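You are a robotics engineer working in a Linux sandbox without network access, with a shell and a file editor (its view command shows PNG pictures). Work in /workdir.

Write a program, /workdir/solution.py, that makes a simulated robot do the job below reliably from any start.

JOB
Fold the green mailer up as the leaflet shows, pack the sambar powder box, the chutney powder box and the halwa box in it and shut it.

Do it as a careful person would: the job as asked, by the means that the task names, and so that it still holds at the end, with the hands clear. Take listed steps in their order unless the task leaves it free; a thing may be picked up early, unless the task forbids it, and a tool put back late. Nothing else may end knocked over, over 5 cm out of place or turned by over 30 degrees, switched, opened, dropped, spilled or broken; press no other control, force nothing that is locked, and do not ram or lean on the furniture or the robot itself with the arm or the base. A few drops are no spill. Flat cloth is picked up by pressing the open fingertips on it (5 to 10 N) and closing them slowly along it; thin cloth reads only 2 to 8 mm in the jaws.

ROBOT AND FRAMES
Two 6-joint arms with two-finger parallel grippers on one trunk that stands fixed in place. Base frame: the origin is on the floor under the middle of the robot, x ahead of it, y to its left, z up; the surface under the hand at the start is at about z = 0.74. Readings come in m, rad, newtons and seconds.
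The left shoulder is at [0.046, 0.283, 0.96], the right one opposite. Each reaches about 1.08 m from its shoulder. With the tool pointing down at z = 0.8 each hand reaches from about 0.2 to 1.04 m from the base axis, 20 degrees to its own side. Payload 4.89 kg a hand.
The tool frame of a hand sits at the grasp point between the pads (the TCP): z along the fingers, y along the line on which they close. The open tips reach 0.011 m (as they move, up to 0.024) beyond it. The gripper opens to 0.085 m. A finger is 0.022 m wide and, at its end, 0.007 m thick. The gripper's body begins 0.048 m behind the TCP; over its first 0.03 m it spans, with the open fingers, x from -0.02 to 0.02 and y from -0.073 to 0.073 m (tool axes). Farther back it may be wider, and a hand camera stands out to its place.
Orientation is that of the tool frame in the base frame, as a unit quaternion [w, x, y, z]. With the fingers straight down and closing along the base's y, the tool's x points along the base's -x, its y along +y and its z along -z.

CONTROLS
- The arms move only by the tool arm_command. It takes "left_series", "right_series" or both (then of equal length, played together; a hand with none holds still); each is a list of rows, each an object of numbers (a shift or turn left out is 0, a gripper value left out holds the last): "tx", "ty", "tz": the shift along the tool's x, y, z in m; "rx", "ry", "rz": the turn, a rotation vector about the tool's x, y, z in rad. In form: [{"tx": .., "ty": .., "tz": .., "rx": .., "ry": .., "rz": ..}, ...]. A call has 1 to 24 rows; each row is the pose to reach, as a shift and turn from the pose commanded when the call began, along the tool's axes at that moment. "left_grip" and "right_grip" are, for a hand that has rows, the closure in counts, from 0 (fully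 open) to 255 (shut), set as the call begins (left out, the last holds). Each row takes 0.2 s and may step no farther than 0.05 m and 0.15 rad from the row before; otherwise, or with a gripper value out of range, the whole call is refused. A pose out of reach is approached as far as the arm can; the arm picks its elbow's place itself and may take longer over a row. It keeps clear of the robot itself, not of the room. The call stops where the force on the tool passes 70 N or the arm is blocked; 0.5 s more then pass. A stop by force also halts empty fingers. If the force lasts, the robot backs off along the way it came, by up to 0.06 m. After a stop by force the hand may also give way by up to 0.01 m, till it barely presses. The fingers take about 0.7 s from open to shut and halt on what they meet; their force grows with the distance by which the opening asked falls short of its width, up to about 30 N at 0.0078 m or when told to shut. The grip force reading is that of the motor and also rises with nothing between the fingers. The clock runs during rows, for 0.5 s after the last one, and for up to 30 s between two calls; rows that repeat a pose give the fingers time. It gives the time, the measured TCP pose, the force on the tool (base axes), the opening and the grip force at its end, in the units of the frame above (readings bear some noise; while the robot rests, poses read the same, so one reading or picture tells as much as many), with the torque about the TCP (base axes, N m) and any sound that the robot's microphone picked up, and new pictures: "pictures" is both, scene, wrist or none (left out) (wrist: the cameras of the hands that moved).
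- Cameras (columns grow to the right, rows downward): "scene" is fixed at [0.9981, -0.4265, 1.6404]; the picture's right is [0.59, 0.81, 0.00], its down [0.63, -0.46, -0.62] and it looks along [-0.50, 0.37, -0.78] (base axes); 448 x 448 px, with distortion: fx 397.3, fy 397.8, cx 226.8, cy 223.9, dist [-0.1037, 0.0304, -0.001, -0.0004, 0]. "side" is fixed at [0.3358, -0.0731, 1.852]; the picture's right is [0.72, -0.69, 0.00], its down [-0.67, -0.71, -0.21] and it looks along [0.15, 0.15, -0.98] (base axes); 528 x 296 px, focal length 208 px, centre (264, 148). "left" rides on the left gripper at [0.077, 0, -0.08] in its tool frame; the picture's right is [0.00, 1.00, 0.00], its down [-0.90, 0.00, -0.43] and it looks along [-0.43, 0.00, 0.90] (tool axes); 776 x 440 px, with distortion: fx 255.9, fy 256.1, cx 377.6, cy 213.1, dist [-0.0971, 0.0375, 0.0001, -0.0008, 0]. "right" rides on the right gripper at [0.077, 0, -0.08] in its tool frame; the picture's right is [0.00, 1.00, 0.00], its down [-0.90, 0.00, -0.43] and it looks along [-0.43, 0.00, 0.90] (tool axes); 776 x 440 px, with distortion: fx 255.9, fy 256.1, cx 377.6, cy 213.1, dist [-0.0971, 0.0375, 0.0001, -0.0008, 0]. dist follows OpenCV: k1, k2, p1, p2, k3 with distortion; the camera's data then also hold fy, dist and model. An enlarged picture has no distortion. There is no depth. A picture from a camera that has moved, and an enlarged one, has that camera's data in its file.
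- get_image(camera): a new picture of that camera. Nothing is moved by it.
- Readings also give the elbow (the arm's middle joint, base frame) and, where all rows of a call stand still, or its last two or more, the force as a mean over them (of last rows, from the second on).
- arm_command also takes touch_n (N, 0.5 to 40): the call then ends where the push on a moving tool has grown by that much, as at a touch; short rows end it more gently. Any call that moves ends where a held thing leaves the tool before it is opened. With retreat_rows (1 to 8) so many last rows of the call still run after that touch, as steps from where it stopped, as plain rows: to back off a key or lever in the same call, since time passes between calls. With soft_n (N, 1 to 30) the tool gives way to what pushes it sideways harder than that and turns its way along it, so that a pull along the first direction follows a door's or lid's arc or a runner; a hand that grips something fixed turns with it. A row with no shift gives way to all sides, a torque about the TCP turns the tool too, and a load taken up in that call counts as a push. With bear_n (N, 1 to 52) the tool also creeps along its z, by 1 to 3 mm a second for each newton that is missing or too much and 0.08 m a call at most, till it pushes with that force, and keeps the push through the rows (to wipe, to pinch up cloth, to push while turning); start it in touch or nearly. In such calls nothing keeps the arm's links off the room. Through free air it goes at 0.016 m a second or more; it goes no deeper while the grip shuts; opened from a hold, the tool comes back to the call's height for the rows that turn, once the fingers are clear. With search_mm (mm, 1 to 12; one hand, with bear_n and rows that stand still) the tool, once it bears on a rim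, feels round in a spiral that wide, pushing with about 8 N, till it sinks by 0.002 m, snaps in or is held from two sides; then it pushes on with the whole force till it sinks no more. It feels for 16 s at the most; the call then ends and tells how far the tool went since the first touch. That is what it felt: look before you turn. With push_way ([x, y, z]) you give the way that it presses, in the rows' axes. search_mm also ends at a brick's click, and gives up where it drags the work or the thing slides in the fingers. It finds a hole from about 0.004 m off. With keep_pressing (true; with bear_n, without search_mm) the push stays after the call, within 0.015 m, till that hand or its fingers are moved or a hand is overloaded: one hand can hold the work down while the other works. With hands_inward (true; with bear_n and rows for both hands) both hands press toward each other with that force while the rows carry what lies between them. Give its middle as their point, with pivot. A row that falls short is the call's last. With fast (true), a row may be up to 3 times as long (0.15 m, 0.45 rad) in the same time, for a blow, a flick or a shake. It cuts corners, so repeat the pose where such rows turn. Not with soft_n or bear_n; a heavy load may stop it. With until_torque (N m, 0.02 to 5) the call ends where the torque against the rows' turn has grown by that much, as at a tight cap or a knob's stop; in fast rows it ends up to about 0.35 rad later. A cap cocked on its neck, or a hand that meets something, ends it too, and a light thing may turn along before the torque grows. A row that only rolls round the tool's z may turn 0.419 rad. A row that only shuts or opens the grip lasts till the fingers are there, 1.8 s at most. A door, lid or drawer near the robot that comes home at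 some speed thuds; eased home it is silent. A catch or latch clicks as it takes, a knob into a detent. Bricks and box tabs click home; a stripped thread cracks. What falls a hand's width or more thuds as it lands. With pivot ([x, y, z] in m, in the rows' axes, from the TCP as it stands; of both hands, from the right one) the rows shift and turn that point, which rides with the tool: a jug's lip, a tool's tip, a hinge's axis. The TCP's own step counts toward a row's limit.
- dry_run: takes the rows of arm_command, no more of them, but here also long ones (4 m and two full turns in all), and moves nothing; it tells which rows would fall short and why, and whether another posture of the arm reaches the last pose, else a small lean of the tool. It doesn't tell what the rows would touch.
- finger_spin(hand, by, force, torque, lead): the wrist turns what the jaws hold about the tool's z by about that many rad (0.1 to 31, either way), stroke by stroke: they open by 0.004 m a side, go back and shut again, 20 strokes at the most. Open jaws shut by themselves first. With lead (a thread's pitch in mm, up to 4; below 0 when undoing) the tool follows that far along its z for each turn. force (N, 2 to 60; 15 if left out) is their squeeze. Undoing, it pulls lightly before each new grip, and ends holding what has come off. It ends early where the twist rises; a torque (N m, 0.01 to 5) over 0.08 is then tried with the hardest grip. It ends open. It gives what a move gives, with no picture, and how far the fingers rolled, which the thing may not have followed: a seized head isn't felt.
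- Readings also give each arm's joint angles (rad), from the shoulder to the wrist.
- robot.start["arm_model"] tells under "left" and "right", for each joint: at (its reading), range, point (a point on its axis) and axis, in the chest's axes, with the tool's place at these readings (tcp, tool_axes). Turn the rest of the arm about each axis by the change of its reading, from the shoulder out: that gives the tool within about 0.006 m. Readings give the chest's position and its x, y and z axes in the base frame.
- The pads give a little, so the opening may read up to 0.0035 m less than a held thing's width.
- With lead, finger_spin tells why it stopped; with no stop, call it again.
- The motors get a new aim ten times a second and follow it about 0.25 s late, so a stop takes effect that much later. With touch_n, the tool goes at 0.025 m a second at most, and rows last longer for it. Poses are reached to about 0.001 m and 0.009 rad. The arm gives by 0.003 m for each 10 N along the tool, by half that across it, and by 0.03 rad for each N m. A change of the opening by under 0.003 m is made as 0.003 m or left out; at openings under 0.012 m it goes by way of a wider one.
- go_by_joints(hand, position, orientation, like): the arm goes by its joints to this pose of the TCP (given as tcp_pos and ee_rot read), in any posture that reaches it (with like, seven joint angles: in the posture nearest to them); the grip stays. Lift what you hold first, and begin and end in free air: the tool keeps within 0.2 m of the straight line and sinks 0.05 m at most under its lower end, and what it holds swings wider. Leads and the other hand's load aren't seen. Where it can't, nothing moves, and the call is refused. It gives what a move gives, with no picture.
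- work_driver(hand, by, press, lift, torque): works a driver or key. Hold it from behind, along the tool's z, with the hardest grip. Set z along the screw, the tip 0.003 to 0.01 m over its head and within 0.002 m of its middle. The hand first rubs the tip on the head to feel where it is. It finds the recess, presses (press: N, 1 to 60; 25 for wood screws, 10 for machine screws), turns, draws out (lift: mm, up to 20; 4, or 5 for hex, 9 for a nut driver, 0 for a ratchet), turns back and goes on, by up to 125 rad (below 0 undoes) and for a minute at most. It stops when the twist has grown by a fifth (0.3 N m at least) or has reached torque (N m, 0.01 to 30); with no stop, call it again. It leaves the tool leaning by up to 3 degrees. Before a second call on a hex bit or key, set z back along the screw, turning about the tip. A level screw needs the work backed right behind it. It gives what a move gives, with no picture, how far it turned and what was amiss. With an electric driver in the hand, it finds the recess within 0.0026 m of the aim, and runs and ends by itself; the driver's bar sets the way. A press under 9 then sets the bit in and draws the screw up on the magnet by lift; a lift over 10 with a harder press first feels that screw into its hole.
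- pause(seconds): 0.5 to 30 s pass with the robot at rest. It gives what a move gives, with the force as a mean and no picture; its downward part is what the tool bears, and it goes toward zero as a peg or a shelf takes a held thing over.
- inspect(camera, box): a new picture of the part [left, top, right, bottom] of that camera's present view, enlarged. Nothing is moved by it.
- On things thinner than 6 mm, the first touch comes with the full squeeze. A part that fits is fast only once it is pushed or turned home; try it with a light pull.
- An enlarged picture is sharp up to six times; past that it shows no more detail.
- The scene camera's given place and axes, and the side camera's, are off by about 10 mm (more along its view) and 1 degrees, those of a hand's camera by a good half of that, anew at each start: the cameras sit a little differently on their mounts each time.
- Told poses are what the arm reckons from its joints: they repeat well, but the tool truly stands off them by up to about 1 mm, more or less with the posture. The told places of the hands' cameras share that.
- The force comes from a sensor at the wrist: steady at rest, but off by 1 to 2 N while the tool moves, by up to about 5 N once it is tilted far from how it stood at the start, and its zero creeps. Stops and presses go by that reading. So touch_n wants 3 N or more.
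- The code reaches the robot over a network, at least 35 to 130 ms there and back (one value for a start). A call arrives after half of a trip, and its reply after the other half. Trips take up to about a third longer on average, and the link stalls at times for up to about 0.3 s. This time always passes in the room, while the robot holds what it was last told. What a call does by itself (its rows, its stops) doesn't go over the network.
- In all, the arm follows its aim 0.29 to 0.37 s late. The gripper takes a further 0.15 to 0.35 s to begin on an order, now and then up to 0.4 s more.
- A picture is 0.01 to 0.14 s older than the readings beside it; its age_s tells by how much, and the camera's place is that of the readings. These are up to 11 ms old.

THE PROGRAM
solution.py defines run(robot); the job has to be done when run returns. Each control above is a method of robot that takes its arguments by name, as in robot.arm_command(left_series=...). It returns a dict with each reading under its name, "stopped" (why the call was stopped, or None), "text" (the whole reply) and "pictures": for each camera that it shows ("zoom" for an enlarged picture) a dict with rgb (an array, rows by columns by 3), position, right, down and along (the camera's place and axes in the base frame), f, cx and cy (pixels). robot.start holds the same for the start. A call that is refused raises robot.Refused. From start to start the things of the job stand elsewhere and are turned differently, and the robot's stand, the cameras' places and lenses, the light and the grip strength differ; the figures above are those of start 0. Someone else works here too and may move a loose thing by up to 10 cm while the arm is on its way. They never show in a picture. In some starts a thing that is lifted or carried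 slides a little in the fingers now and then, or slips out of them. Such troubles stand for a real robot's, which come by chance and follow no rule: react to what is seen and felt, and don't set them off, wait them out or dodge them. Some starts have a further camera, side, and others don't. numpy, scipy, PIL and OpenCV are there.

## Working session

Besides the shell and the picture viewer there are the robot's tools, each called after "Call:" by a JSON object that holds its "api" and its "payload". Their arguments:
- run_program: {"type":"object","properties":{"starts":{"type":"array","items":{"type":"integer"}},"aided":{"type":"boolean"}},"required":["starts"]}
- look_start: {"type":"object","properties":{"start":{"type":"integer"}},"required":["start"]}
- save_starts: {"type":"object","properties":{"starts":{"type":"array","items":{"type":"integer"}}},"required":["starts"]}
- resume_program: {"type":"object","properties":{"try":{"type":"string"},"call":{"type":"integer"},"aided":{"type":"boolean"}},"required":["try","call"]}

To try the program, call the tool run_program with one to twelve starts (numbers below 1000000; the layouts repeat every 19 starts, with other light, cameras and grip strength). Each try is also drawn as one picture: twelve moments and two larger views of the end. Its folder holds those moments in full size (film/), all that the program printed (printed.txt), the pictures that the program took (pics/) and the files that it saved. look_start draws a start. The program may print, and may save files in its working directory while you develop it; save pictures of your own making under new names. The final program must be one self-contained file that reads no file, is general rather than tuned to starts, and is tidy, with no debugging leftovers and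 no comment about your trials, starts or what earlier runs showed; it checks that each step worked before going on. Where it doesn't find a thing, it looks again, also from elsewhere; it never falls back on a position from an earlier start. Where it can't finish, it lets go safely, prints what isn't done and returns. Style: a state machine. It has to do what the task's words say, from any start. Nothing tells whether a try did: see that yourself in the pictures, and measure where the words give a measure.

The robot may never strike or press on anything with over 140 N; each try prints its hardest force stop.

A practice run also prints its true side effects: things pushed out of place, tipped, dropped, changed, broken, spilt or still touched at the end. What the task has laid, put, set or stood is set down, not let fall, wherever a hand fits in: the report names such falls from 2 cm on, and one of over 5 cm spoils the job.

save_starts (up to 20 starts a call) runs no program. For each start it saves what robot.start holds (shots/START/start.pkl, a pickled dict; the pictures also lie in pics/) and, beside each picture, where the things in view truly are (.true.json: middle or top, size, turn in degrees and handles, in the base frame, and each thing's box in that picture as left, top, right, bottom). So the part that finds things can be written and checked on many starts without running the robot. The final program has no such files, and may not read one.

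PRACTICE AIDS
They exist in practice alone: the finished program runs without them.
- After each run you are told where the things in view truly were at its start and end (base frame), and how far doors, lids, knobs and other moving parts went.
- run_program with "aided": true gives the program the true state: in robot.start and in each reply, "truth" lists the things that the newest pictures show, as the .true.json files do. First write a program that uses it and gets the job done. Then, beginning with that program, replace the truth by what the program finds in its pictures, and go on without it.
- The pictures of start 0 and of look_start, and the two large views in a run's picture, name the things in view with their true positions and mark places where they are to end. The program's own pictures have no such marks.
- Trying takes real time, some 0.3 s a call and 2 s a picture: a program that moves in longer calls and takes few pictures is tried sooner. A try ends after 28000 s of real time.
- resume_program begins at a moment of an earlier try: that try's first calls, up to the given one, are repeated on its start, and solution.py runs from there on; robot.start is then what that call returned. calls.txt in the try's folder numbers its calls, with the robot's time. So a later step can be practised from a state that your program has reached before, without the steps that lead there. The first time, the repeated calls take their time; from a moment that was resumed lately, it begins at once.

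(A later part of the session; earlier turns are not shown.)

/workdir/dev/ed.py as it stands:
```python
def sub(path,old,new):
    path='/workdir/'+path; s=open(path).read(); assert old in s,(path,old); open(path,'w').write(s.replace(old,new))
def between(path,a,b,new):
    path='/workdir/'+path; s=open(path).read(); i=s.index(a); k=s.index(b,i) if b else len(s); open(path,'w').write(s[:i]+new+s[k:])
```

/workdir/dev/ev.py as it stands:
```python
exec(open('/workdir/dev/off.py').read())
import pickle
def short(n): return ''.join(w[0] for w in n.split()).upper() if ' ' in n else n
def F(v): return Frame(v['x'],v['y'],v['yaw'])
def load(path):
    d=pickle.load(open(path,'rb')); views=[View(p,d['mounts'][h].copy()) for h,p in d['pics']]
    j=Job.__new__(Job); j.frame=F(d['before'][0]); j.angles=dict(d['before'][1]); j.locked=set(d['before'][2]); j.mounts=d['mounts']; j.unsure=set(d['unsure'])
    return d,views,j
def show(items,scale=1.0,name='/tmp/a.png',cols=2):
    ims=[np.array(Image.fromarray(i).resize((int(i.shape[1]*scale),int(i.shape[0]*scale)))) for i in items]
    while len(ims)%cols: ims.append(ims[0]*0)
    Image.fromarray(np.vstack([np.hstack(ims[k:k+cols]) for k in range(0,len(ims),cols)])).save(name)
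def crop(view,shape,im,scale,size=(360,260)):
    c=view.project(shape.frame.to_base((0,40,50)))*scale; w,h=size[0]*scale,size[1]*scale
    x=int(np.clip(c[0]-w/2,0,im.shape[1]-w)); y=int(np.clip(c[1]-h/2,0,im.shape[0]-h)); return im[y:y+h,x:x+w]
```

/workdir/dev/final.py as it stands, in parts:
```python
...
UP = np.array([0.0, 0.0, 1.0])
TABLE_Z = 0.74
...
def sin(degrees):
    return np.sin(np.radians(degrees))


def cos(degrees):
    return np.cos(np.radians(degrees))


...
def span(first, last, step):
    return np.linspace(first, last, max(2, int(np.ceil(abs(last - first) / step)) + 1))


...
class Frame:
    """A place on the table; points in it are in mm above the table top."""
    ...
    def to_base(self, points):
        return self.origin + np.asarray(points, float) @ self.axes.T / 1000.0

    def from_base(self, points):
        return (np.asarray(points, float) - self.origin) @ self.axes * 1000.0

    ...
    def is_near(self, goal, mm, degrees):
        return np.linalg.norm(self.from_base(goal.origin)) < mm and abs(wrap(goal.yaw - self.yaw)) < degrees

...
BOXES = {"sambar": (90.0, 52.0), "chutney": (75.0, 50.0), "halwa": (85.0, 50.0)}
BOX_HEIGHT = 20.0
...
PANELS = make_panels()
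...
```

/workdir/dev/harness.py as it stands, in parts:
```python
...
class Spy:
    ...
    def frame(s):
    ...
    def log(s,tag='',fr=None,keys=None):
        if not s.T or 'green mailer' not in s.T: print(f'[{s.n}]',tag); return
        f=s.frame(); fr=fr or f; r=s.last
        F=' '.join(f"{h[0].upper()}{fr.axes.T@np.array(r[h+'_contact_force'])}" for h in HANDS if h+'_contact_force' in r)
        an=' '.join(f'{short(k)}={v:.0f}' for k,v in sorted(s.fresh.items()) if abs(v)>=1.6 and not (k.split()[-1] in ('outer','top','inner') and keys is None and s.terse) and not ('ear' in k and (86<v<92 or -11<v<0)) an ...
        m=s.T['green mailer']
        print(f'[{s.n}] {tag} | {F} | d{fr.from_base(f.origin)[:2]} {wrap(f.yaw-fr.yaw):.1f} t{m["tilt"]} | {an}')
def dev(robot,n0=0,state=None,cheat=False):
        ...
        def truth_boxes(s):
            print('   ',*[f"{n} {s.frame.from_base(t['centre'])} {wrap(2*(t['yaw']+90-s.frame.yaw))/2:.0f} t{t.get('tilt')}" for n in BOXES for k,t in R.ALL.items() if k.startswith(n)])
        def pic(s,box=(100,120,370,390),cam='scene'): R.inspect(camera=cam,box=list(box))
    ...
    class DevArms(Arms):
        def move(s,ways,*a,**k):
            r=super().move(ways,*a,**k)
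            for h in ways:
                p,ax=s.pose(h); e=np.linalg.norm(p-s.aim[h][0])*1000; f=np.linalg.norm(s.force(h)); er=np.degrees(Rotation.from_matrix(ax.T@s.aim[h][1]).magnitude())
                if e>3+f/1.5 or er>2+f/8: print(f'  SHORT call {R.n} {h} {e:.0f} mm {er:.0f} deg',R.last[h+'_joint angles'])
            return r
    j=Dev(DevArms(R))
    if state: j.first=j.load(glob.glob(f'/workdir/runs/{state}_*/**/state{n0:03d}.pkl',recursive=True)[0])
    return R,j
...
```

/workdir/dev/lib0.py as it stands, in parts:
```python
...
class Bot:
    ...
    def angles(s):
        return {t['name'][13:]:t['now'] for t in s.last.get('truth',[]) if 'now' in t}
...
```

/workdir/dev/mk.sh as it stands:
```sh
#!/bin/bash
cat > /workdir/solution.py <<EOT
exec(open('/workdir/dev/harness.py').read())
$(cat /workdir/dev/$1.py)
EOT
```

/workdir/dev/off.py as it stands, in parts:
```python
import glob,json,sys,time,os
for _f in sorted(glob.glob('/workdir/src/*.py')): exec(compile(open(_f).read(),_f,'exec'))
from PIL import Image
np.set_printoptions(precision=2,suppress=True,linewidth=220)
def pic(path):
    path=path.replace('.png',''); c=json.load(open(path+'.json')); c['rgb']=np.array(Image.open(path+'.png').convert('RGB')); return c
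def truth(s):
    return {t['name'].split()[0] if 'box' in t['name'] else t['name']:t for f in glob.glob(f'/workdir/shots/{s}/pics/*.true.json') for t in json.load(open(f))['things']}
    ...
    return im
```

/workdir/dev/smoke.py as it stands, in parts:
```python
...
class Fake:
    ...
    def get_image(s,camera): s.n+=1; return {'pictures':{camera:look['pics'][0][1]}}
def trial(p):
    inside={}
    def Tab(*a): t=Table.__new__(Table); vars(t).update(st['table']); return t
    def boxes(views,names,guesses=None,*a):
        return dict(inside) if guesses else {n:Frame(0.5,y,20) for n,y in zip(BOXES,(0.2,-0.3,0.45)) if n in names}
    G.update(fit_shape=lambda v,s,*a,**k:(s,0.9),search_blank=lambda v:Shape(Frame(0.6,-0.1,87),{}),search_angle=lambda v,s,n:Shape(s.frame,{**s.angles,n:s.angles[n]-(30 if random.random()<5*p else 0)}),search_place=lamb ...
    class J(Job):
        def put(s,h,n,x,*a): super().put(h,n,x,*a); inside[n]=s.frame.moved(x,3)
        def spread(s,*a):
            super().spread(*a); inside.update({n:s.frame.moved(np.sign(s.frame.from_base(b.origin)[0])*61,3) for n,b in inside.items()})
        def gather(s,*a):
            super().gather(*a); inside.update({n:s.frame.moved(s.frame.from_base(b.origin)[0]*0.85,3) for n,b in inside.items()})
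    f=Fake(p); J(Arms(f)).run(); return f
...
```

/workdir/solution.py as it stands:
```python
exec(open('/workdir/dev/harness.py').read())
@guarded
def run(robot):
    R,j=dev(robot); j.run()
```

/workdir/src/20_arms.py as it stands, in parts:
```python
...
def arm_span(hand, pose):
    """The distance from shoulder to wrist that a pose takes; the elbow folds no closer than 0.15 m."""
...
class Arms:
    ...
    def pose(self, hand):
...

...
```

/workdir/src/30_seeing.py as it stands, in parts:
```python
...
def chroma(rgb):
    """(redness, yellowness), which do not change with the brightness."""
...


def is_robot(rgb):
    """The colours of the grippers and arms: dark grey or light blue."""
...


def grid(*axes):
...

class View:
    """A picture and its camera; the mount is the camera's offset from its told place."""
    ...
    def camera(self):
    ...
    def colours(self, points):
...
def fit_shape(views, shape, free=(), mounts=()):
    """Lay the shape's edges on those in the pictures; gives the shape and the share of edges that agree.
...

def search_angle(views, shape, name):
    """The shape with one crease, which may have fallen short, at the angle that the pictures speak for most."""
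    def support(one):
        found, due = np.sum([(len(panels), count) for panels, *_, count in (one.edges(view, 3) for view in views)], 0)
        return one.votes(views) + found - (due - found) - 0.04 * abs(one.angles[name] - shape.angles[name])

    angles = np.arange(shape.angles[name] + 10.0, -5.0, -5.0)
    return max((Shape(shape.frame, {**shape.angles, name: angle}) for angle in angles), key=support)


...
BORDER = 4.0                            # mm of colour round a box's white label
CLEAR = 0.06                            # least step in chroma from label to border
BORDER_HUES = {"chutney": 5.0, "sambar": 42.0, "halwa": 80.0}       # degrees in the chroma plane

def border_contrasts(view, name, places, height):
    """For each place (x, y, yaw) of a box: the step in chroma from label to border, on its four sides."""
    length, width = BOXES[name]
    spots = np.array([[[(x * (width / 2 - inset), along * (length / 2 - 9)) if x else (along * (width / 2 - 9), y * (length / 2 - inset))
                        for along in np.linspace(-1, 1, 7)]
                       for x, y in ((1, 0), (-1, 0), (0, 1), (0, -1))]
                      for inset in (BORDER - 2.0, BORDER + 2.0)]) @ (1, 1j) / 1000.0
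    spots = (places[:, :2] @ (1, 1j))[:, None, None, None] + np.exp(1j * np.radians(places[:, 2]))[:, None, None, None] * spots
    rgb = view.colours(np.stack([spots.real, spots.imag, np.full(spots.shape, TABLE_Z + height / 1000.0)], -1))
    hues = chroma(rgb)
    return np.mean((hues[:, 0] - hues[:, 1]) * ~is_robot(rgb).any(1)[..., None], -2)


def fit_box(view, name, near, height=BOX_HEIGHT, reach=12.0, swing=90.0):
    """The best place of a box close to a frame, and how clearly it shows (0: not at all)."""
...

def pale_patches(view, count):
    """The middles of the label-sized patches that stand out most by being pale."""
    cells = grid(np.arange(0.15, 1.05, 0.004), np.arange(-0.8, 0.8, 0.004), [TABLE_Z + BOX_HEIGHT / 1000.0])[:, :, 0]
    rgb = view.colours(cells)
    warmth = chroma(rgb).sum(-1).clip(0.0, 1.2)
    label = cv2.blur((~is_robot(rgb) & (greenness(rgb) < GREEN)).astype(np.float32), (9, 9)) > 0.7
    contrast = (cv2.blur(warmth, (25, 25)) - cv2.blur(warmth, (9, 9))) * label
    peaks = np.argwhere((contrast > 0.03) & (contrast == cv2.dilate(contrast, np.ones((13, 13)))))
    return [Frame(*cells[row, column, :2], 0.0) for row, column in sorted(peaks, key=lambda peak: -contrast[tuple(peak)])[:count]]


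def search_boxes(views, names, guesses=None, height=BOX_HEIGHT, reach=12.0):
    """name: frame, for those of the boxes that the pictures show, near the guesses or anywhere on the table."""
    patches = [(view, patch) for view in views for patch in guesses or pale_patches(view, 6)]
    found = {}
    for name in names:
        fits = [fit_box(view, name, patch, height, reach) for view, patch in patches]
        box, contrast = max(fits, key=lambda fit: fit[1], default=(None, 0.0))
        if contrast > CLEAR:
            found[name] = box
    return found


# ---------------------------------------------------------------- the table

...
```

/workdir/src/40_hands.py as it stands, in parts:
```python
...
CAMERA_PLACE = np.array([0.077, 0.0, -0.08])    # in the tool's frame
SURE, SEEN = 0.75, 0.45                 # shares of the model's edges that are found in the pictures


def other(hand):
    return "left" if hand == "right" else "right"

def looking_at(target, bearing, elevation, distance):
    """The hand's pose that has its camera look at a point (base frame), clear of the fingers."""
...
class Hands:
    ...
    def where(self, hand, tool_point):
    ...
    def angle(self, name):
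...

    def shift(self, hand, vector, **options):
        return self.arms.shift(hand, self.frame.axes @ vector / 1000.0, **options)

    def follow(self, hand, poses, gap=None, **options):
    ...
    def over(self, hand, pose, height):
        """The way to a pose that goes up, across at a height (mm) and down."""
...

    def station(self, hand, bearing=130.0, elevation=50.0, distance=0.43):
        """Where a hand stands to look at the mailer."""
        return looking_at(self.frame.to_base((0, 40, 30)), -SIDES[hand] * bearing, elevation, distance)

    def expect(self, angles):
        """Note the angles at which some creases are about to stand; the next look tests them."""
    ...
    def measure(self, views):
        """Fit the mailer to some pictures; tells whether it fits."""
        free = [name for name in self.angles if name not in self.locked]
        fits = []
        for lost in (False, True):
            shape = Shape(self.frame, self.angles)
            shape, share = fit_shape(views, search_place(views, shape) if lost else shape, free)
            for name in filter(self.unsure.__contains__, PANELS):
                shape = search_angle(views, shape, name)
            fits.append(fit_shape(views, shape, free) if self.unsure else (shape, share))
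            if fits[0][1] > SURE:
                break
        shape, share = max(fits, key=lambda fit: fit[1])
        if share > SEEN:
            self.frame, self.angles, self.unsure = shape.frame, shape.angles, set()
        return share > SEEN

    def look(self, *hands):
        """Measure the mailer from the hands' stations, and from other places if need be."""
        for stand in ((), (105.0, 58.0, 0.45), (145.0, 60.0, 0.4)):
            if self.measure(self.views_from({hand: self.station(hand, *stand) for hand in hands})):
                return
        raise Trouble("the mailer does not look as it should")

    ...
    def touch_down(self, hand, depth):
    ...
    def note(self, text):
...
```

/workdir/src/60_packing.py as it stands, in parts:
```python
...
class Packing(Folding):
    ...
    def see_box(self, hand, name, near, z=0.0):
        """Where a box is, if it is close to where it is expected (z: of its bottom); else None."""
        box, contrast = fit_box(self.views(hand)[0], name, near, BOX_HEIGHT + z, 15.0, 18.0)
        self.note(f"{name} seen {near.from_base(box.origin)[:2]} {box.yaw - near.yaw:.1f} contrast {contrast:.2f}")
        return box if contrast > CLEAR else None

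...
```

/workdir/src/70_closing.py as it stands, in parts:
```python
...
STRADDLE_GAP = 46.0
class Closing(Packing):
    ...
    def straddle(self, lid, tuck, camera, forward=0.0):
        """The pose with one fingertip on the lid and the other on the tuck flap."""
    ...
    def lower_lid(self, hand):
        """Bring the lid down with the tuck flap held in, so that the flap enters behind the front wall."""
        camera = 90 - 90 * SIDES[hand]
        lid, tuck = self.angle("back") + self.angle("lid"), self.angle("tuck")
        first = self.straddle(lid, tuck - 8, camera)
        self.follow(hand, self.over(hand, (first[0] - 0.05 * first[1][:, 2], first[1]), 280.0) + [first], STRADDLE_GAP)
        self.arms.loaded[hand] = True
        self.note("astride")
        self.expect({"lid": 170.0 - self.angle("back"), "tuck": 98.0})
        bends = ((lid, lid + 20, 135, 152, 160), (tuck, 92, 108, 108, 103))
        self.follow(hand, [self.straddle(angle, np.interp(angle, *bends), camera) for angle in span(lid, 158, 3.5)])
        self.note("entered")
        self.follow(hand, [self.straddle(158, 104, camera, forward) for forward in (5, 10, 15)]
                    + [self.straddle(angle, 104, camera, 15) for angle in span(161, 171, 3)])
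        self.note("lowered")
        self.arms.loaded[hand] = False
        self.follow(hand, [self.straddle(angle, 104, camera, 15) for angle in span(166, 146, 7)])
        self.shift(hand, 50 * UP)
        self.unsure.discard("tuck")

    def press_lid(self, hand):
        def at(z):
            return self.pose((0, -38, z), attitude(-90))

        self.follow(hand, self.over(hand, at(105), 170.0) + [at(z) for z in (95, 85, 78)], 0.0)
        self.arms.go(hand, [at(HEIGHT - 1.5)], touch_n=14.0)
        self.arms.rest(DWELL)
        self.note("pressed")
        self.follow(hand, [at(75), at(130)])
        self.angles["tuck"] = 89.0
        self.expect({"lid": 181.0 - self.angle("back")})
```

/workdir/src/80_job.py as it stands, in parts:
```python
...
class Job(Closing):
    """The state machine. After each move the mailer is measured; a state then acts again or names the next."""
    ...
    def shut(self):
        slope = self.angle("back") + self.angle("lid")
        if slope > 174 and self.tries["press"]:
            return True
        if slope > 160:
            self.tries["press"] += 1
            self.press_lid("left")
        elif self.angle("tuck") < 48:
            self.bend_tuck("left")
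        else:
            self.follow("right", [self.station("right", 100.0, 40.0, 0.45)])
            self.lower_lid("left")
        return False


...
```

```bash
cd /workdir && sed -n '126,170p' runs/046_start6/log.txt | cut -c1-200; sed -n '1,32p' runs/046_start6/log.txt | cut -c1-200
```

```text
[341] chutney seen [0.6 0.6] 0.0 contrast 0.29 | L[-0.2  0.2  0.1] R[-2.1  0.5  0.4] | d[-0.9 -0.6] 0.1 t0 | back=89 front=90 lid=6 tuck=24
[344] down [38.3  3.3 11. ] | L[0.1 0.4 1.1] R[-1.7  0.1  0.1] | d[-0.8 -0.5] 0.2 t0 | back=89 front=90 lid=6
[351] look2  q0.84 0.474 0.000 -91 err[-1.  -0.6] 0.2 lid=6 tuck=26(24)
== pack at call 351, 618 s
[355] tray [('sambar', array([-38. ,   3.1]), 0), ('chutney', array([39. ,  4.9]), 0)] | L[-0.1 -0.6  1.1] R[-2.   0.1  1. ] | d[-1.  -0.6] 0.2 t0 | lid=6 tuck=24
    sambar [-38.6   2.5  13. ] 1 t0 chutney [38.4  4.1 13. ] 1 t0 halwa [ 438.6 -133.3   10. ] -18 t0
[365] look2  q0.87 0.474 0.001 -90 err[-0.8 -0.4] 0.2 lid=6 tuck=26(24)
== pack at call 365, 640 s
[369] tray [('sambar', array([-66.6,   3.3]), 0), ('chutney', array([66.9,  6.1]), 2), ('halwa', array([68.6,  3.4]), 10)] | L[-0.1 -0.4  0.8] R[-1.6 -0.3  0.2] | d[-0.8 -0.4] 0.2 t0 | lid=6 tuck=24
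    sambar [-67.4   2.5  13. ] -1 t0 chutney [66.5  4.6 13. ] 2 t0 halwa [ 438.7 -133.3   10. ] -19 t0
[383] look2  q0.85 0.476 0.000 -91 err[-0.9 -0.4] 0.1 lid=6 tuck=25(24)
== pack at call 383, 667 s
[387] tray [('sambar', array([-65.6,   2.8]), 0), ('chutney', array([66.5,  5.8]), 2), ('halwa', array([69.4,  3.6]), 10)] | L[-0.6 -0.2  1. ] R[-1.7 -0.2  0.5] | d[-0.9 -0.4] 0.1 t0 | lid=6 tuck=24
    sambar [-66.7   2.9  13. ] -0 t0 chutney [66.3  5.3 13. ] 3 t0 halwa [ 438.8 -134.5   10. ] -18 t0
[401] look2  q0.84 0.480 0.001 -91 err[-0.7 -0.6] 0.1 lid=6 tuck=26(24)
== pack at call 401, 693 s
[405] tray [('sambar', array([-65. ,   2.8]), 0), ('chutney', array([63.3,  5.8]), 2), ('halwa', array([66.4,  3. ]), 10)] | L[-0.6 -0.2  1. ] R[-1.7  0.3  0.5] | d[-0.7 -0.6] 0.1 t0 | lid=6 tuck=24
    sambar [-66.3   2.6  13. ] -0 t0 chutney [62.7  5.1 13. ] 3 t0 halwa [ 439.3 -137.6   10. ] -18 t0
[419] look2  q0.84 0.483 0.001 -91 err[-0.9 -0.4] 0.2 lid=6 tuck=25(24)
== pack at call 419, 720 s
[423] tray [('sambar', array([-65.4,   2.4]), 0), ('chutney', array([59.5,  5.5]), 2)] | L[-0.6 -0.5  1.3] R[-1.5  0.6  0.3] | d[-0.9 -0.4] 0.2 t0 | lid=6 tuck=24
    sambar [-66.5   1.8  13. ] -0 t0 chutney [59.4  5.4 13. ] 3 t0 halwa [ 439.4 -140.6   10. ] -18 t0
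[426] halwa seen [-4.5 12.3] -7.0 contrast 0.00 | L[-0.3 -0.5  1.1] R[ 3.   2.5 15.5] | d[-0.8 17.6] 0.8 t0 | back=88 front=90 lid=4 tuck=98
[443] look2  q0.74 0.502 -0.000 -90 err[-0.9 -0.8] -0.0 lid=5 tuck=24(51)
== pack at call 443, 751 s
[447] tray [('sambar', array([-65. ,  -0.3]), 0), ('chutney', array([60. ,  4.3]), 1)] | L[-0.6  0.   1.4] R[-1.2  0.2  0.7] | d[-0.9 -0.8] -0.0 t0 | lid=6 tuck=51
    sambar [-66.4  -0.9  13. ] -0 t0 chutney [59.6  3.5 13. ] 2 t0 halwa [ 435.7 -167.4   10. ] -19 t0
[450] halwa seen [ 2.8 -0.1] 9.0 contrast 0.77 | L[-0.9  0.   1.1] R[-0.1  0.6 -0.5] | d[-0.9 -0.6] 0.1 t0 | back=89 front=90 lid=6 tuck=51
[454] halwa seen [-0.1  0.4] 0.0 contrast 0.94 | L[-0.8  0.2  1.4] R[ 0.4  0.7 -0.9] | d[-0.9 -0.6] 0.1 t0 | back=89 front=90 lid=6 tuck=51
[455] gripped 49.9 lean -12.0 | L[-0.8 -0.1  1. ] R[-0.1  0.5  1.4] | d[-0.9 -0.6] 0.1 t0 | back=89 front=90 lid=6 tuck=51
[458] down [434.1 -64.    8.1] | L[-0.1 -0.3  1. ] R[-0.3  0.4  0.3] | d[-0.8 -0.9] -0.0 t0 | front=90 lid=6 tuck=51
[464] look2  q0.70 0.502 -0.000 -90 err[-0.8 -1. ] -0.3 lid=5 tuck=24(51)
== pack at call 464, 786 s
[468] tray [('sambar', array([-65. ,   0.1]), 0), ('chutney', array([60.,  4.]), 0)] | L[-0.3 -0.6  0.8] R[-1.2  0.1  0.2] | d[-0.8 -1. ] -0.3 t0 | lid=6 tuck=51
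    sambar [-66.4  -0.7  13. ] -0 t0 chutney [59.6  3.8 13. ] 2 t0 halwa [434.3 -63.9  10. ] -0 t0
[471] halwa seen [0.  0.6] 0.0 contrast 0.74 | L[-0.3 -0.3  0.9] R[-0.2  1.5  0. ] | d[-0.7 -0.7] -0.0 t0 | front=90 lid=6 tuck=51
[475] halwa seen [-0.4  0.6] -0.5 contrast 0.64 | L[ 0.1 -0.4  0.7] R[-0.7  1.1  0. ] | d[-0.7 -0.7] -0.0 t0 | front=90 lid=6 tuck=51
[476] gripped 49.9 lean 15.0 | L[ 0.2 -0.3  0.4] R[-0.8 -0.8  3.1] | d[-0.7 -0.7] -0.0 t0 | front=90 lid=6 tuck=51
[479] halwa seen [0.6 1.6] 0.5 contrast 0.77 | L[-0.3 -0.9  1.1] R[-0.1  1.5 -1.4] | d[-0.7 -0.5] 0.1 t0 | back=89 front=90 lid=6 tuck=51
[482] down [-0.1  2.6 18.8] | L[-0.2 -0.7  0.9] R[-0.1  1.1  0.7] | d[-0.9 -0.1] 0.3 t0 | back=89 front=90 lid=5
[489] look2  q0.71 0.502 -0.000 -90 err[-0.8 -0.3] 0.1 lid=4 tuck=25(48)
== pack at call 489, 823 s
[493] tray [('sambar', array([-65. ,  -0.3]), -1), ('chutney', array([62. ,  4.3]), 2), ('halwa', array([0. , 1.6]), -2)] | L[-0.5  0.   0.9] R[-1.7  0.8  0.6] | d[-0.7 -0.3] 0.1 t0 | lid=5 tuck=48
    sambar [-66.1  -0.8  13. ] -0 t0 chutney [61.9  4.1 13. ] 2 t0 halwa [-0.1  0.7 13. ] -0 t0
[507] look2  q0.76 0.503 0.000 -90 err[-1.  -0.5] 0.3 lid=4 tuck=27(40)
== survey at call 0, 0 s
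[12] surveyed 0.97 near 0.195 far 0.730 turning 0.460 | L[-0.5  0.3  0.9] R[-0.8 -0.2  1. ] | d[ 1.1 -0.8] 0.2 t0 | 
== clear at call 12, 14 s
[15] sambar seen [-0.1 -0.7] 0.0 contrast 0.42 | L[-0.5  0.2  0.9] R[-0.8 -0.6  0.6] | d[ 1.2 -0.8] 0.1 t0 | 
[19] sambar seen [-0.1 -3.1] 0.0 contrast 0.36 | L[0.2 0.1 0.7] R[-0.4 -0.8  0.7] | d[ 1.2 -0.8] 0.1 t0 | 
[20] gripped 52.0 lean 15.0 | L[-0.8  0.4  0.8] R[-0.4 -0.9  0.4] | d[ 1.2 -0.8] 0.1 t0 | 
[23] down [ -94.  -328.6    8. ] | L[-0.1  0.4  1.8] R[-0.  -0.3  0.6] | d[ 1.1 -0.8] 0.2 t0 | 
[29] look2  q0.94 0.488 0.068 -174 err[ 0.5 -1.1] 0.1 
== clear at call 29, 39 s
== align at call 29, 39 s
[34] slid | L[-4.   1.6  8.1] R[ 3.2 -2.2  8.1] | d[-22.4   2.4] 3.2 t0 | 
[39] look2  q0.98 0.440 0.047 -129 err[-0.4 -1.6] 0.1 
== align at call 39, 63 s
  !! call 43 stopped in row 21 (right hand): the force on the tool passed its limit at 70 N (the readings are from after the stop); the commanded pose is now the measured one
While turning the blank to face the robot: a move was stopped (stopped in row 21 (right hand): the force on the tool passed its limit at 70 N (the readings are from after the stop); the commanded pose
[43] recover | L[ 1.8 -0.8  5.9] R[0.3 0.5 0.1] | d[ 56.1 -19.5] 29.8 t0 | 
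[51] look2  q0.98 0.391 0.017 -100 err[-0.7 -1.2] 0.1 
== align at call 51, 88 s
  !! call 54 stopped in row 8 (right hand): the force on the tool passed its limit at 70 N (the readings are from after the stop); the commanded pose is now the measured one
While turning the blank to face the robot: a move was stopped (stopped in row 8 (right hand): the force on the tool passed its limit at 70 N (the readings are from after the stop); the commanded pose 
[54] recover | L[-0.   0.7  1. ] R[0.  1.1 1.2] | d[2.8 6.6] -0.6 t0 | 
[62] look2  q0.98 0.398 0.013 -100 err[-0.6 -1.2] 0.2 
== align at call 62, 108 s
[65] slid | L[-1.1 -3.6 11.7] R[-0.  -6.6 14.4] | d[-2.  -9.3] -1.0 t0 | 
[70] look2  q0.99 0.407 0.001 -91 err[-0.9 -1.1] 0.1 
== align at call 70, 122 s
== front at call 70, 122 s
[78] look1  q0.94 0.408 0.001 -91 err[-1.3 -1.7] 0.1 
[80] edge found -0.2 felt 15.7 lead 6.4 level 0.1 | L[ -0.8 -15.7   2.9] R[ 2.2  0.7 36. ] | d[-1.  -0.3] -0.0 t0 | 
[81] prised | L[ -3.6 -14.1  14.5] R[ 0.7  3.3 35.3] | d[-1.   0.3] -0.3 t0 | front=58
[85] look1  q0.95 0.409 0.001 -91 err[-0.9 -1.3] 0.1 front=26
[87] swung | L[ 0.5 -4.3 -0.5] R[ 1.1  2.5 35.9] | d[-1.   0.1] -0.3 t0 | front=110
```

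```bash
cd /workdir && for r in 045_start0 046_start1 046_start5 046_start6 043_start18 042_start18; do echo "# $r"; grep -A1 "tray \[.*'halwa'" runs/$r/log.txt | grep -v "^--" | grep -v tray | cut -c1-110 | tail -4; grep " down " runs/$r/log.txt | tail -3 | cut -c1-60 | tr '\n' ' '; echo; done; sed -n '170,200p' runs/046_start6/log.txt | cut -c1-170
```

```text
# 045_start0
    sambar [-68.9   3.9  13. ] -1 t0 chutney [68.2  0.4 13. ] -1 t0 halwa [ 0.1  5.1 13. ] 0 t0
    sambar [-55.4   1.3  13. ] 0 t0 chutney [61.7 -1.6 13. ] -1 t0 halwa [-0.4  3.3 13. ] 0 t0
    sambar [-49.2   4.2  13. ] 1 t0 chutney [52.9  2.1 13. ] 0 t0 halwa [ 1.8  6.1 13. ] 1 t0
[268] down [-38.    2.3  10.8] | L[ 0.  -0.5  2.4] R[-0.   1 [293] down [37.8  4.  10.8] | L[ 0.6 -0.7  2. ] R[-0.1  2.   [332] down [0.  3.1 6.9] | L[ 1.1 -0.9  1.3] R[0.7 1.  0.6]  
# 046_start1
    sambar [-68.4   0.8  13. ] 1 t0 chutney [67.6  2.  13. ] -0 t0 halwa [-0.5  8.4 13. ] -0 t0
    sambar [-56.2   0.9  13. ] 1 t0 chutney [54.8  3.  13. ] -1 t0 halwa [-0.3  8.4 13. ] -0 t0
[252] down [-37.4   6.5  11.2] | L[-0.4 -0.8  0.3] R[ 0.6 -1 [277] down [37.4  5.4 11.3] | L[0.5 0.2 1.2] R[-0.4 -1.4  1. [316] down [ 0.2  6.8 11.7] | L[ 1.2 -1.   0.8] R[ 1.6 -0.1  
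# 046_start5
    sambar [-67.6   7.6  13. ] -5 t0 chutney [65.4  6.1 13. ] 3 t0 halwa [-0.6  0.9 13. ] 0 t0
    sambar [-54.4   6.8  13. ] -1 t0 chutney [51.6  7.1 13. ] 5 t0 halwa [-0.4  1.  13. ] 0 t0
[261] down [-37.8   4.1  11.7] | L[-0.3  0.7  1.6] R[-1.7 -0 [286] down [38.5  3.7 17. ] | L[0.1 0.4 0.6] R[-1.2 -1.1 -1. [325] down [-0.4 -0.1 10.7] | L[0.1 0.3 0.3] R[-0.7  0.2  0. 
# 046_start6
    sambar [-66.7   2.9  13. ] -0 t0 chutney [66.3  5.3 13. ] 3 t0 halwa [ 438.8 -134.5   10. ] -18 t0
    sambar [-66.3   2.6  13. ] -0 t0 chutney [62.7  5.1 13. ] 3 t0 halwa [ 439.3 -137.6   10. ] -18 t0
    sambar [-66.1  -0.8  13. ] -0 t0 chutney [61.9  4.1 13. ] 2 t0 halwa [-0.1  0.7 13. ] -0 t0
    sambar [-53.6  -1.6  13. ] 2 t0 chutney [52.5  3.5 13. ] 5 t0 halwa [-0.5  0.9 13. ] -0 t0
[344] down [38.3  3.3 11. ] | L[0.1 0.4 1.1] R[-1.7  0.1  0. [458] down [434.1 -64.    8.1] | L[-0.1 -0.3  1. ] R[-0.3  0 [482] down [-0.1  2.6 18.8] | L[-0.2 -0.7  0.9] R[-0.1  1.1  
# 043_start18
[309] down [-37.9   5.7  12.2] | L[ 0.1  0.8 -0.4] R[-0.2  0 [330] down [38.4  4.6 11.6] | L[-0.1  0.8  0.6] R[-0.4  0.5  [357] down [-0.4  3.6 11.5] | L[ 0.8 -0.6 -0.5] R[-0.1  0.1  
# 042_start18

[507] look2  q0.76 0.503 0.000 -90 err[-1.  -0.5] 0.3 lid=4 tuck=27(40)
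== pack at call 507, 854 s
[511] tray [('sambar', array([-51.6,  -1. ]), 1), ('chutney', array([52.6,  4. ]), 4), ('halwa', array([0. , 1.6]), -1)] | L[-0.4 -0.5  1. ] R[-1.2  0.4  0.1] | d[-1.  -0
    sambar [-53.6  -1.6  13. ] 2 t0 chutney [52.5  3.5 13. ] 5 t0 halwa [-0.5  0.9 13. ] -0 t0
== wings at call 511, 862 s
[514] pinched 2.8 | L[-0.7  0.6  0.3] R[-2.   0.7  0.8] | d[-0.6 -0.2] -0.2 t0 | back=89 front=90 lid=5
[518] look1  q0.71 0.470 0.001 -90 err[0.1 0.4] 0.1 lid=4 tuck=27?
[521] wing over | L[-0.3  1.   0.7] R[-1.7 -2.8  1.6] | d[-1.4  0.9] 0.6 t0 | front=90 lid=3 RW=164
[528] look2  q0.73 0.470 0.000 -90 err[-0.6 -0.5] 0.4 lid=4 tuck=27(40) RW=98
== wings at call 528, 897 s
[531] pinched 2.8 | L[-0.3 -0.3  0.8] R[ 0.2  1.3 -0.6] | d[-0.3  0. ] 0.1 t0 | back=89 front=90 lid=5 RW=97
[534] look1  q0.65 0.472 -0.002 -91 err[-2.1 -1.1] 0.5 lid=4 tuck=27? RW=98
[537] wing over | L[-1.5 -2.7  1.6] R[ 1.7  2.  -0.6] | d[1.4 0.9] -0.9 t0 | front=90 LW=164 lid=2
[544] look2  q0.73 0.471 -0.001 -91 err[-0.9 -0.5] 0.2 lid=5 tuck=27(40) RW=98(97) LW=96
== wings at call 544, 938 s
== shut at call 544, 938 s
[545] on the tuck | L[-0.1  0.2  0.3] R[-1.   0.5 -0.2] | d[-0.9 -0.3] 0.3 t0 | back=89 front=90 LW=97 lid=5 RW=97 tuck=40
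[547] tuck over | L[ 1.  -1.2  3.8] R[-1.1  1.  -0.7] | d[-0.9 -0. ] 0.3 t0 | back=89 front=90 LW=97 lid=9 RW=97 tuck=111
[552] look2  q0.88 0.471 -0.001 -91 err[-0.8 -0.2] 0.4 lid=8 tuck=66 RW=98 LW=97
== shut at call 552, 964 s
[554] astride | L[ 0.4  0.  -0.3] R[-1.7 -0.2  1. ] | d[-0.8 -0.2] 0.3 t0 | back=89 front=90 LW=97 lid=8 RW=97 tuck=65
[555] entered | L[1.6 1.6 3.6] R[-1.3 -0.4  0.4] | d[-1.   0.1] 0.2 t0 | back=91 front=90 LW=97 lid=65 RW=97 tuck=104
[556] lowered | L[ 0.1 -1.   6. ] R[-1.  -0.1  0. ] | d[-0.4 -9.4] -0.1 t0 | front=91 LW=96 lid=77 RW=97 tuck=101
[562] look2  q0.87 0.464 -0.001 -91 err[-0.8 -0. ] -0.1 lid=78 tuck=98(100) RW=99(97) LW=97
== shut at call 562, 984 s
[565] pressed | L[-0.9 -0.7  6.3] R[-0.9  0.4  0.6] | d[-0.6 -0.1] 0.0 t0 | back=91 front=89 LW=96 lid=91 RW=97 tuck=88
[570] look2  q0.84 0.464 -0.001 -91 err[-0.9 -0.2] 0.0 lid=82(91) tuck=90? RW=99(97) LW=97
== shut at call 570, 1001 s
[573] pressed | L[ 0.3 -0.9  3.3] R[-0.8  0.3  0.7] | d[-0.7 -0.3] 0.1 t0 | back=91 front=89 LW=96 lid=91 RW=97 tuck=88
[578] look2  q0.84 0.464 -0.001 -91 err[-0.6 -0.3] 0.1 lid=82(91) tuck=90? RW=99(97) LW=97
== shut at call 578, 1019 s
```

```bash
cd /workdir && cat > /tmp/e1.py <<'EOF'
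exec(open('/workdir/dev/ev.py').read())
import re
for run in ('045_start0','046_start1','046_start3','046_start5','046_start6'):
    print('#',run); k=0
    for l in open(f'/workdir/runs/{run}/log.txt'):
        m=re.match(r'\[(\d+)\] (\w+) seen',l)
        if not m or not os.path.exists(p:=f'/workdir/runs/{run}/box{int(m[1]):03d}.pkl'): continue
        k+=1
        if k>13: break
        d=pickle.load(open(p,'rb')); h,pc=d['pics'][0]; v=View(pc,d['mounts'][h]); name=m[2]
        t=[t for n,t in d['T'].items() if n.startswith(name)]
        if not t: continue
        t=t[0]; c=np.array(t['centre']); top=(c[2]-TABLE_Z)*1000+10; tf=Frame(c[0],c[1],t['yaw']+90)
        nominal=20 if top<40 else 100
        eye=v.camera()[0]; res=[]
        for dz in (-8,-4,0,4,8):
            s=(eye[2]-TABLE_Z-(nominal+dz)/1000)/(eye[2]-TABLE_Z-nominal/1000)
            g=eye+(tf.origin-eye)*s
            b,q=fit_box(v,name,Frame(g[0],g[1],tf.yaw),nominal+dz,12,9); back=eye+(b.origin-eye)/s
            res.append((q,dz,tf.from_base(b.origin)[:2],tf.from_base(back)[:2]))
        q,dz,e1,e2=max(res,key=lambda r:r[0])
        print(m[1],h[0],name[:3],f'top {top:.0f} d {1000*np.linalg.norm(eye-c):.0f}',' '.join(f'{r[0]:.2f}' for r in res),'dz',dz,e1.round(1),e2.round(1))
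EOF
python /tmp/e1.py
```

```text
# 045_start0
257 l sam top 20 d 155 0.33 0.74 0.70 0.00 0.00 dz -4 [-2.2 -6.7] [-2.3 -2.9]
261 l sam top 20 d 125 0.00 0.36 0.45 0.13 0.00 dz 0 [-2.  -2.6] [-2.  -2.6]
265 l sam top 101 d 125 0.00 0.31 0.54 0.00 0.00 dz 0 [-1.5 -3. ] [-1.5 -3. ]
282 l chu top 20 d 155 0.23 0.67 0.72 0.37 0.00 dz 0 [-2.  -2.4] [-2.  -2.4]
286 l chu top 20 d 125 0.00 0.23 0.47 0.00 0.00 dz 0 [-2.  -2.6] [-2.  -2.6]
290 l chu top 99 d 125 0.00 0.34 0.50 0.00 0.00 dz 0 [-2.4 -1. ] [-2.4 -1. ]
321 r hal top 20 d 165 0.40 0.78 0.72 0.27 0.00 dz -4 [0.9 2.1] [ 1.  -1.5]
325 r hal top 20 d 131 0.04 0.43 0.56 0.00 0.00 dz 0 [ 1.  -2.4] [ 1.  -2.4]
329 r hal top 100 d 131 0.02 0.48 0.67 0.00 0.00 dz 0 [ 1.  -1.6] [ 1.  -1.6]
# 046_start1
241 l sam top 20 d 158 0.11 0.60 0.76 0.52 0.00 dz 0 [-3. -2.] [-3. -2.]
245 l sam top 20 d 127 0.00 0.07 0.52 0.38 0.00 dz 0 [-3. -4.] [-3. -4.]
249 l sam top 100 d 125 0.00 0.10 0.62 0.32 0.00 dz 0 [-4.3 -3.7] [-4.3 -3.7]
266 l chu top 20 d 158 0.05 0.42 0.76 0.72 0.26 dz 0 [-3.  -2.4] [-3.  -2.4]
270 l chu top 20 d 126 0.00 0.04 0.53 0.46 0.00 dz 0 [-3.4 -4. ] [-3.4 -4. ]
274 l chu top 99 d 126 0.00 0.00 0.51 0.54 0.00 dz 4 [-3.5  3.7] [-3.6 -2.2]
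305 r hal top 20 d 157 0.37 0.81 0.77 0.33 0.00 dz -4 [ 0.5 -1.9] [0.6 2. ]
309 r hal top 20 d 127 0.00 0.43 0.55 0.00 0.01 dz 0 [0.8 3. ] [0.8 3. ]
313 r hal top 98 d 128 0.05 0.61 0.38 0.00 0.00 dz -4 [ 1.  -0.8] [0.9 6. ]
# 046_start3
306 l sam top 20 d 146 0.67 0.76 0.27 0.00 0.00 dz -4 [0.2 2.7] [ 0.2 -0.9]
310 l sam top 20 d 117 0.12 0.52 0.00 0.00 0.00 dz -4 [0.3 4.4] [ 0.2 -2.2]
314 l sam top 99 d 118 0.30 0.62 0.00 0.00 0.00 dz -4 [0.7 1.7] [ 0.6 -5. ]
333 l sam top 20 d 148 0.66 0.73 0.28 0.00 0.00 dz -4 [0.2 3.2] [ 0.1 -0.6]
337 l sam top 20 d 117 0.12 0.54 0.00 0.00 0.00 dz -4 [0.3 4.2] [ 0.1 -2.5]
352 l sam top 20 d 199 0.53 0.68 0.27 0.00 0.03 dz -4 [2.8 2.7] [-2.9 -0.2]
368 l sam top 20 d 145 0.67 0.77 0.30 0.00 0.00 dz -4 [0.6 3. ] [ 0.5 -0.6]
372 l sam top 20 d 115 0.09 0.56 0.00 0.00 0.00 dz -4 [0.8 4.3] [ 0.8 -2.3]
376 l sam top 99 d 119 0.39 0.55 0.00 0.00 0.00 dz -4 [-0.4  1.2] [-0.5 -5.6]
395 l sam top 20 d 150 0.64 0.74 0.32 0.00 0.00 dz -4 [0.6 2.9] [ 0.5 -1. ]
399 l sam top 20 d 116 0.13 0.55 0.00 0.00 0.00 dz -4 [0.4 3.9] [ 0.4 -2.8]
403 l sam top 100 d 119 0.11 0.60 0.00 0.00 0.00 dz -4 [0.7 4. ] [ 0.6 -2.8]
422 l sam top 20 d 151 0.66 0.75 0.30 0.00 0.00 dz -4 [0.6 2.3] [ 0.5 -1.6]
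# 046_start5
250 l sam top 20 d 147 0.12 0.24 0.24 0.21 0.00 dz -4 [1.6 2.9] [ 1.7 -0.5]
254 l sam top 20 d 115 0.02 0.00 0.27 0.10 0.00 dz 0 [ 1.7 -2.6] [ 1.7 -2.6]
258 l sam top 99 d 118 0.00 0.46 0.58 0.00 0.00 dz 0 [ 2.4 -2.6] [ 2.4 -2.6]
275 l chu top 20 d 149 0.17 0.63 0.74 0.52 0.00 dz 0 [ 1.4 -1.6] [ 1.4 -1.6]
279 l chu top 20 d 117 0.00 0.25 0.54 0.00 0.00 dz 0 [ 1.4 -2.4] [ 1.4 -2.4]
283 l chu top 100 d 118 0.00 0.28 0.60 0.00 0.00 dz 0 [ 1.4 -2.4] [ 1.4 -2.4]
314 r hal top 20 d 143 0.30 0.94 0.90 0.00 0.00 dz -4 [-3.9  3.6] [-3.8 -0. ]
318 r hal top 20 d 111 0.00 0.40 0.69 0.00 0.02 dz 0 [-3.6 -1. ] [-3.6 -1. ]
322 r hal top 101 d 112 0.03 0.19 0.78 0.00 0.00 dz 0 [-3.4  0.6] [-3.4  0.6]
# 046_start6
254 l sam top 20 d 154 0.57 0.75 0.52 0.00 0.00 dz -4 [1.4 5.2] [1.3 1.3]
258 l sam top 20 d 122 0.06 0.52 0.30 0.00 0.01 dz -4 [1.4 6.9] [1.3 0.4]
262 l sam top 99 d 123 0.21 0.61 0.00 0.00 0.00 dz -4 [1.1 4.7] [ 0.9 -1.9]
281 l sam top 20 d 154 0.59 0.79 0.54 0.13 0.00 dz -4 [1.  4.2] [1.  0.4]
285 l sam top 20 d 123 0.06 0.52 0.29 0.00 0.01 dz -4 [0.9 6. ] [ 0.9 -0.6]
289 l sam top 98 d 123 0.30 0.61 0.00 0.00 0.00 dz -4 [0.5 3.4] [ 0.4 -3.2]
308 l sam top 20 d 155 0.52 0.73 0.51 0.00 0.00 dz -4 [0.6 4.8] [0.6 1. ]
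312 l sam top 20 d 124 0.06 0.53 0.28 0.00 0.00 dz -4 [0.6 6.6] [ 0.6 -0. ]
316 l sam top 100 d 123 0.00 0.58 0.36 0.00 0.00 dz -4 [1.1 7. ] [0.9 0.4]
333 l chu top 20 d 152 0.35 0.56 0.50 0.23 0.00 dz -4 [ 0.7 -4.2] [ 0.9 -0.4]
337 l chu top 20 d 126 0.03 0.44 0.40 0.00 0.00 dz -4 [ 0.3 -5.7] [0.4 0.8]
341 l chu top 99 d 125 0.10 0.55 0.27 0.00 0.00 dz -4 [-1.1 -5.3] [-0.9  1.3]
426 r hal top 20 d 378 0.00 0.00 0.00 0.00 0.00 dz -8 [45.8 -5. ] [18.7 -9.1]
```

```bash
cd /workdir && cat > /tmp/p1.py <<'EOF'
import sys; sys.path.insert(0,'/workdir/dev')
from ed import *
between('src/30_seeing.py','def border_contrasts','def pale_patches','''def border_contrasts(view, name, places, height, size):
    """For each place (x, y, yaw) of a box: the step in chroma from label to border, on its four sides."""
    half = np.array(BOXES[name][::-1]) / 2
    spots = np.array([[[side * (half - inset) + along * side[::-1] * (half - 9) for along in np.linspace(-1, 1, 7)]
                       for side in np.array([(1, 0), (-1, 0), (0, 1), (0, -1)])]
                      for inset in (BORDER - 2.0, BORDER + 2.0)]) @ (1, 1j) * size / 1000.0
    spots = np.multiply.outer(np.exp(1j * np.radians(places[:, 2])), spots) + (places[:, :2] @ (1, 1j))[:, None, None, None]
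    rgb = view.colours(np.stack([spots.real, spots.imag, np.full(spots.shape, TABLE_Z + height / 1000.0)], -1))
    hues = chroma(rgb)
    return np.mean((hues[:, 0] - hues[:, 1]) * ~is_robot(rgb).any(1)[..., None], -2)


def fit_box(view, name, near, height=BOX_HEIGHT, reach=12.0, swing=90.0, size=1.0):
    """The best place of a box close to a frame, and how clearly it shows (0: not at all)."""
    hue = np.array([cos(BORDER_HUES[name]), sin(BORDER_HUES[name])])
    best = np.array([near.x, near.y, near.yaw])
    for reach, step, swing, notch in ((reach, 3.0, swing, 9.0), (3.0, 1.0, 6.0, 2.0), (0.8, 0.4, 1.5, 0.5)):
        shifts = span(-reach, reach, step) / 1000.0
        places = best + grid(shifts, shifts, span(-swing, swing, notch)).reshape(-1, 3)
        contrasts = border_contrasts(view, name, places, height, size)
        index = np.argmax(np.sqrt((contrasts @ hue).clip(0)).sum(-1))
        best, sides = places[index], contrasts[index]
    seen = np.degrees(np.arctan2(*sides.sum(0)[::-1]))
    its_colour = min(BORDER_HUES, key=lambda key: abs(BORDER_HUES[key] - seen)) == name
    return Frame(*best), np.sort(sides @ hue)[:2].clip(0).prod() ** 0.5 * its_colour


''')
between('src/30_seeing.py','    patches = [(view, patch)','# ---------------------------------------------------------------- the table','''    fits = [(name, *fit_box(view, name, patch, height, reach))
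            for view in views for patch in guesses or pale_patches(view, 6) for name in names]
    found = {}
    for name, box, contrast in sorted(fits, key=lambda fit: -fit[2]):
        if contrast > CLEAR and name not in found and not any(box.is_near(one, 35.0, 360.0) for one in found.values()):
            found[name] = box
    return found


''')
sub('src/30_seeing.py','''def search_angle(views, shape, name):
    """The shape with one crease, which may have fallen short, at the angle that the pictures speak for most."""''','''def search_angle(views, shape, name, beyond):
    """The shape with one crease at the angle, up to so far beyond its own, that the pictures speak for most."""''')
sub('src/30_seeing.py','np.arange(shape.angles[name] + 10.0, -5.0, -5.0)','np.arange(shape.angles[name] + beyond, -5.0, -5.0)')
sub('src/40_hands.py','''            for name in filter(self.unsure.__contains__, PANELS):
                shape = search_angle(views, shape, name)
            fits.append(fit_shape(views, shape, free) if self.unsure else (shape, share))
''','''            doubtful = [name for name in PANELS if name in (free if lost else self.unsure)]
            for name in doubtful:
                shape = search_angle(views, shape, name, 40.0 if lost else 10.0)
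            fits.append(fit_shape(views, shape, free) if doubtful else (shape, share))
''')
sub('src/40_hands.py','''        for stand in ((), (105.0, 58.0, 0.45), (145.0, 60.0, 0.4)):
''','''        for stand in LOW_STANDS if self.slope() > 160 else HIGH_STANDS:
''')
sub('src/40_hands.py','''    def shift(self, hand, vector''','''    def slope(self):
        """The angle through which the lid has come from lying flat."""
        return self.angle("back") + self.angle("lid")

    def shift(self, hand, vector''')
sub('src/40_hands.py','''are found in the pictures
''','''are found in the pictures
# bearing, elevation and distance of the hand cameras; the low ones show a gap under the lid
HIGH_STANDS = ((130.0, 50.0, 0.43), (105.0, 58.0, 0.45), (145.0, 60.0, 0.4))
LOW_STANDS = ((108.0, 26.0, 0.36), (95.0, 32.0, 0.38), (120.0, 40.0, 0.4))
''')
sub('src/40_hands.py','def station(self, hand, bearing=130.0, elevation=50.0, distance=0.43):','def station(self, hand, stand=HIGH_STANDS[0]):')
sub('src/40_hands.py','''        return looking_at(self.frame.to_base((0, 40, 30)),''','''        bearing, elevation, distance = stand
        return looking_at(self.frame.to_base((0, 40, 30)),''')
sub('src/40_hands.py','self.station(hand, *stand)','self.station(hand, stand)')
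sub('src/80_job.py','self.station("right", 100.0, 40.0, 0.45)','self.station("right", (100.0, 40.0, 0.45))')
sub('src/60_packing.py','''        box, contrast = fit_box(self.views(hand)[0], name, near, BOX_HEIGHT + z, 15.0, 18.0)
''','''        view = self.views(hand)[0]
        fits = [fit_box(view, name, near, BOX_HEIGHT + z, 15.0, 18.0, size) for size in span(0.93, 1.05, 0.02)]
        box, contrast = max(fits, key=lambda fit: fit[1])
''')
between('src/70_closing.py','        lid, tuck = self.angle("back") + self.angle("lid"), self.angle("tuck")','    def press_lid','''        slope, tuck = self.slope(), self.angle("tuck")
        held_in = max(135.0, slope + 3)

        def through(*keys):
            return [self.straddle(lid, bend, camera, forward) for one, two in zip(keys, keys[1:])
                    for lid, bend, forward in np.linspace(one, two, 1 + int(np.ceil(np.abs(np.subtract(two, one)).max() / 4)))[1:]]

        first = self.straddle(slope, tuck - 8, camera)
        self.follow(hand, self.over(hand, (first[0] - 0.05 * first[1][:, 2], first[1]), 280.0) + [first], STRADDLE_GAP)
        self.arms.loaded[hand] = True
        self.note("astride")
        self.expect({"lid": 170.0 - self.angle("back"), "tuck": 98.0})
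        self.follow(hand, through((slope, tuck - 8, 0), (0.6 * slope + 0.4 * held_in, 92, 0), (held_in, 114, 0), (148, 114, 0)))
        self.note("held in")
        self.follow(hand, through((148, 114, 0), (153, 114, 0), (158, 108, 0), (158, 106, 15), (171, 104, 15)), touch_n=16.0)
        self.note("lowered")
        self.arms.loaded[hand] = False
        self.follow(hand, [self.straddle(angle, 104, camera, 15) for angle in span(166, 146, 7)])
        self.shift(hand, 50 * UP)

''')
sub('src/70_closing.py','''        self.angles["tuck"] = 89.0
        self.expect({"lid": 181.0 - self.angle("back")})''','''        self.expect({"lid": 181.0 - self.angle("back"), "tuck": 89.0})''')
sub('src/80_job.py','''        slope = self.angle("back") + self.angle("lid")
        if slope > 174 and self.tries["press"]:
            return True
        if slope > 160:''','''        if self.slope() > 174 and self.tries["press"]:
            return True
        if self.slope() > 160:''')
sub('dev/smoke.py','search_angle=lambda v,s,n:','search_angle=lambda v,s,n,b:')
EOF
python /tmp/p1.py && cat > /tmp/e2.py <<'EOF'
exec(open('/workdir/dev/ev.py').read())
j=Job.__new__(Job)
for x in (0.40,0.46,0.52):
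    j.frame=Frame(x,0,-90)
    print(x,[round(arm_span('left',j.station('left',s)),3) for s in LOW_STANDS+HIGH_STANDS],j.station('left',LOW_STANDS[0])[0])
EOF
python /tmp/e2.py
```

```text
0.4 [np.float64(0.185), np.float64(0.3), np.float64(0.234), np.float64(0.319), np.float64(0.439), np.float64(0.411)] [0.37 0.2  0.94]
0.46 [np.float64(0.228), np.float64(0.347), np.float64(0.267), np.float64(0.347), np.float64(0.474), np.float64(0.44)] [0.43 0.2  0.94]
0.52 [np.float64(0.281), np.float64(0.398), np.float64(0.309), np.float64(0.382), np.float64(0.514), np.float64(0.473)] [0.49 0.2  0.94]
```

```bash
cd /workdir && sed -i "s#glob.glob(f'/workdir/runs/{state}_\*/\*\*/state{n0:03d}.pkl',recursive=True)\[0\]#glob.glob(f'/workdir/runs/{state}*/state{n0:03d}.pkl')[0]#" dev/harness.py && grep -n "j.first" dev/harness.py && cat > dev/t5.py <<'EOF'
@guarded
def run(robot):
    R,j=dev(robot,365,'046_start6'); hand='right'
    def at(x, y, z): return j.pose((x, y, z), TRAY_AXES, tip(0, PAD_HALF_WIDTH))
    def tell(t):
        R.get_image(camera='right'); R.log(f'{t} at {j.where(hand,tip(0,PAD_HALF_WIDTH))}',j.frame); j.truth_boxes()
    j.follow(hand, [at(0, -25, 95)], 0.0); tell('above')
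    for side in (-1, 1):
        j.follow(hand, [at(side * 54, BOX_Y, 55), at(side * 58, BOX_Y, 30)]); tell('near')
        j.touch_down(hand, 12.0); tell('touch')
        level = j.where(hand, tip(0, PAD_HALF_WIDTH))[2] - 1.5
        j.arms.loaded[hand] = True
        j.follow(hand, [at(side * x, BOX_Y, level) for x in (58, 54)]); tell('54')
        j.pic((150,150,330,330))
        j.follow(hand, [at(side * x, BOX_Y, level) for x in (50, 46, 43, 43)]); tell('43')
        j.arms.loaded[hand] = False
        j.follow(hand, [at(side * 43, BOX_Y, 50)])
EOF
bash dev/mk.sh t5
```

```text
106:    if state: j.first=j.load(glob.glob(f'/workdir/runs/{state}*/state{n0:03d}.pkl')[0])
```

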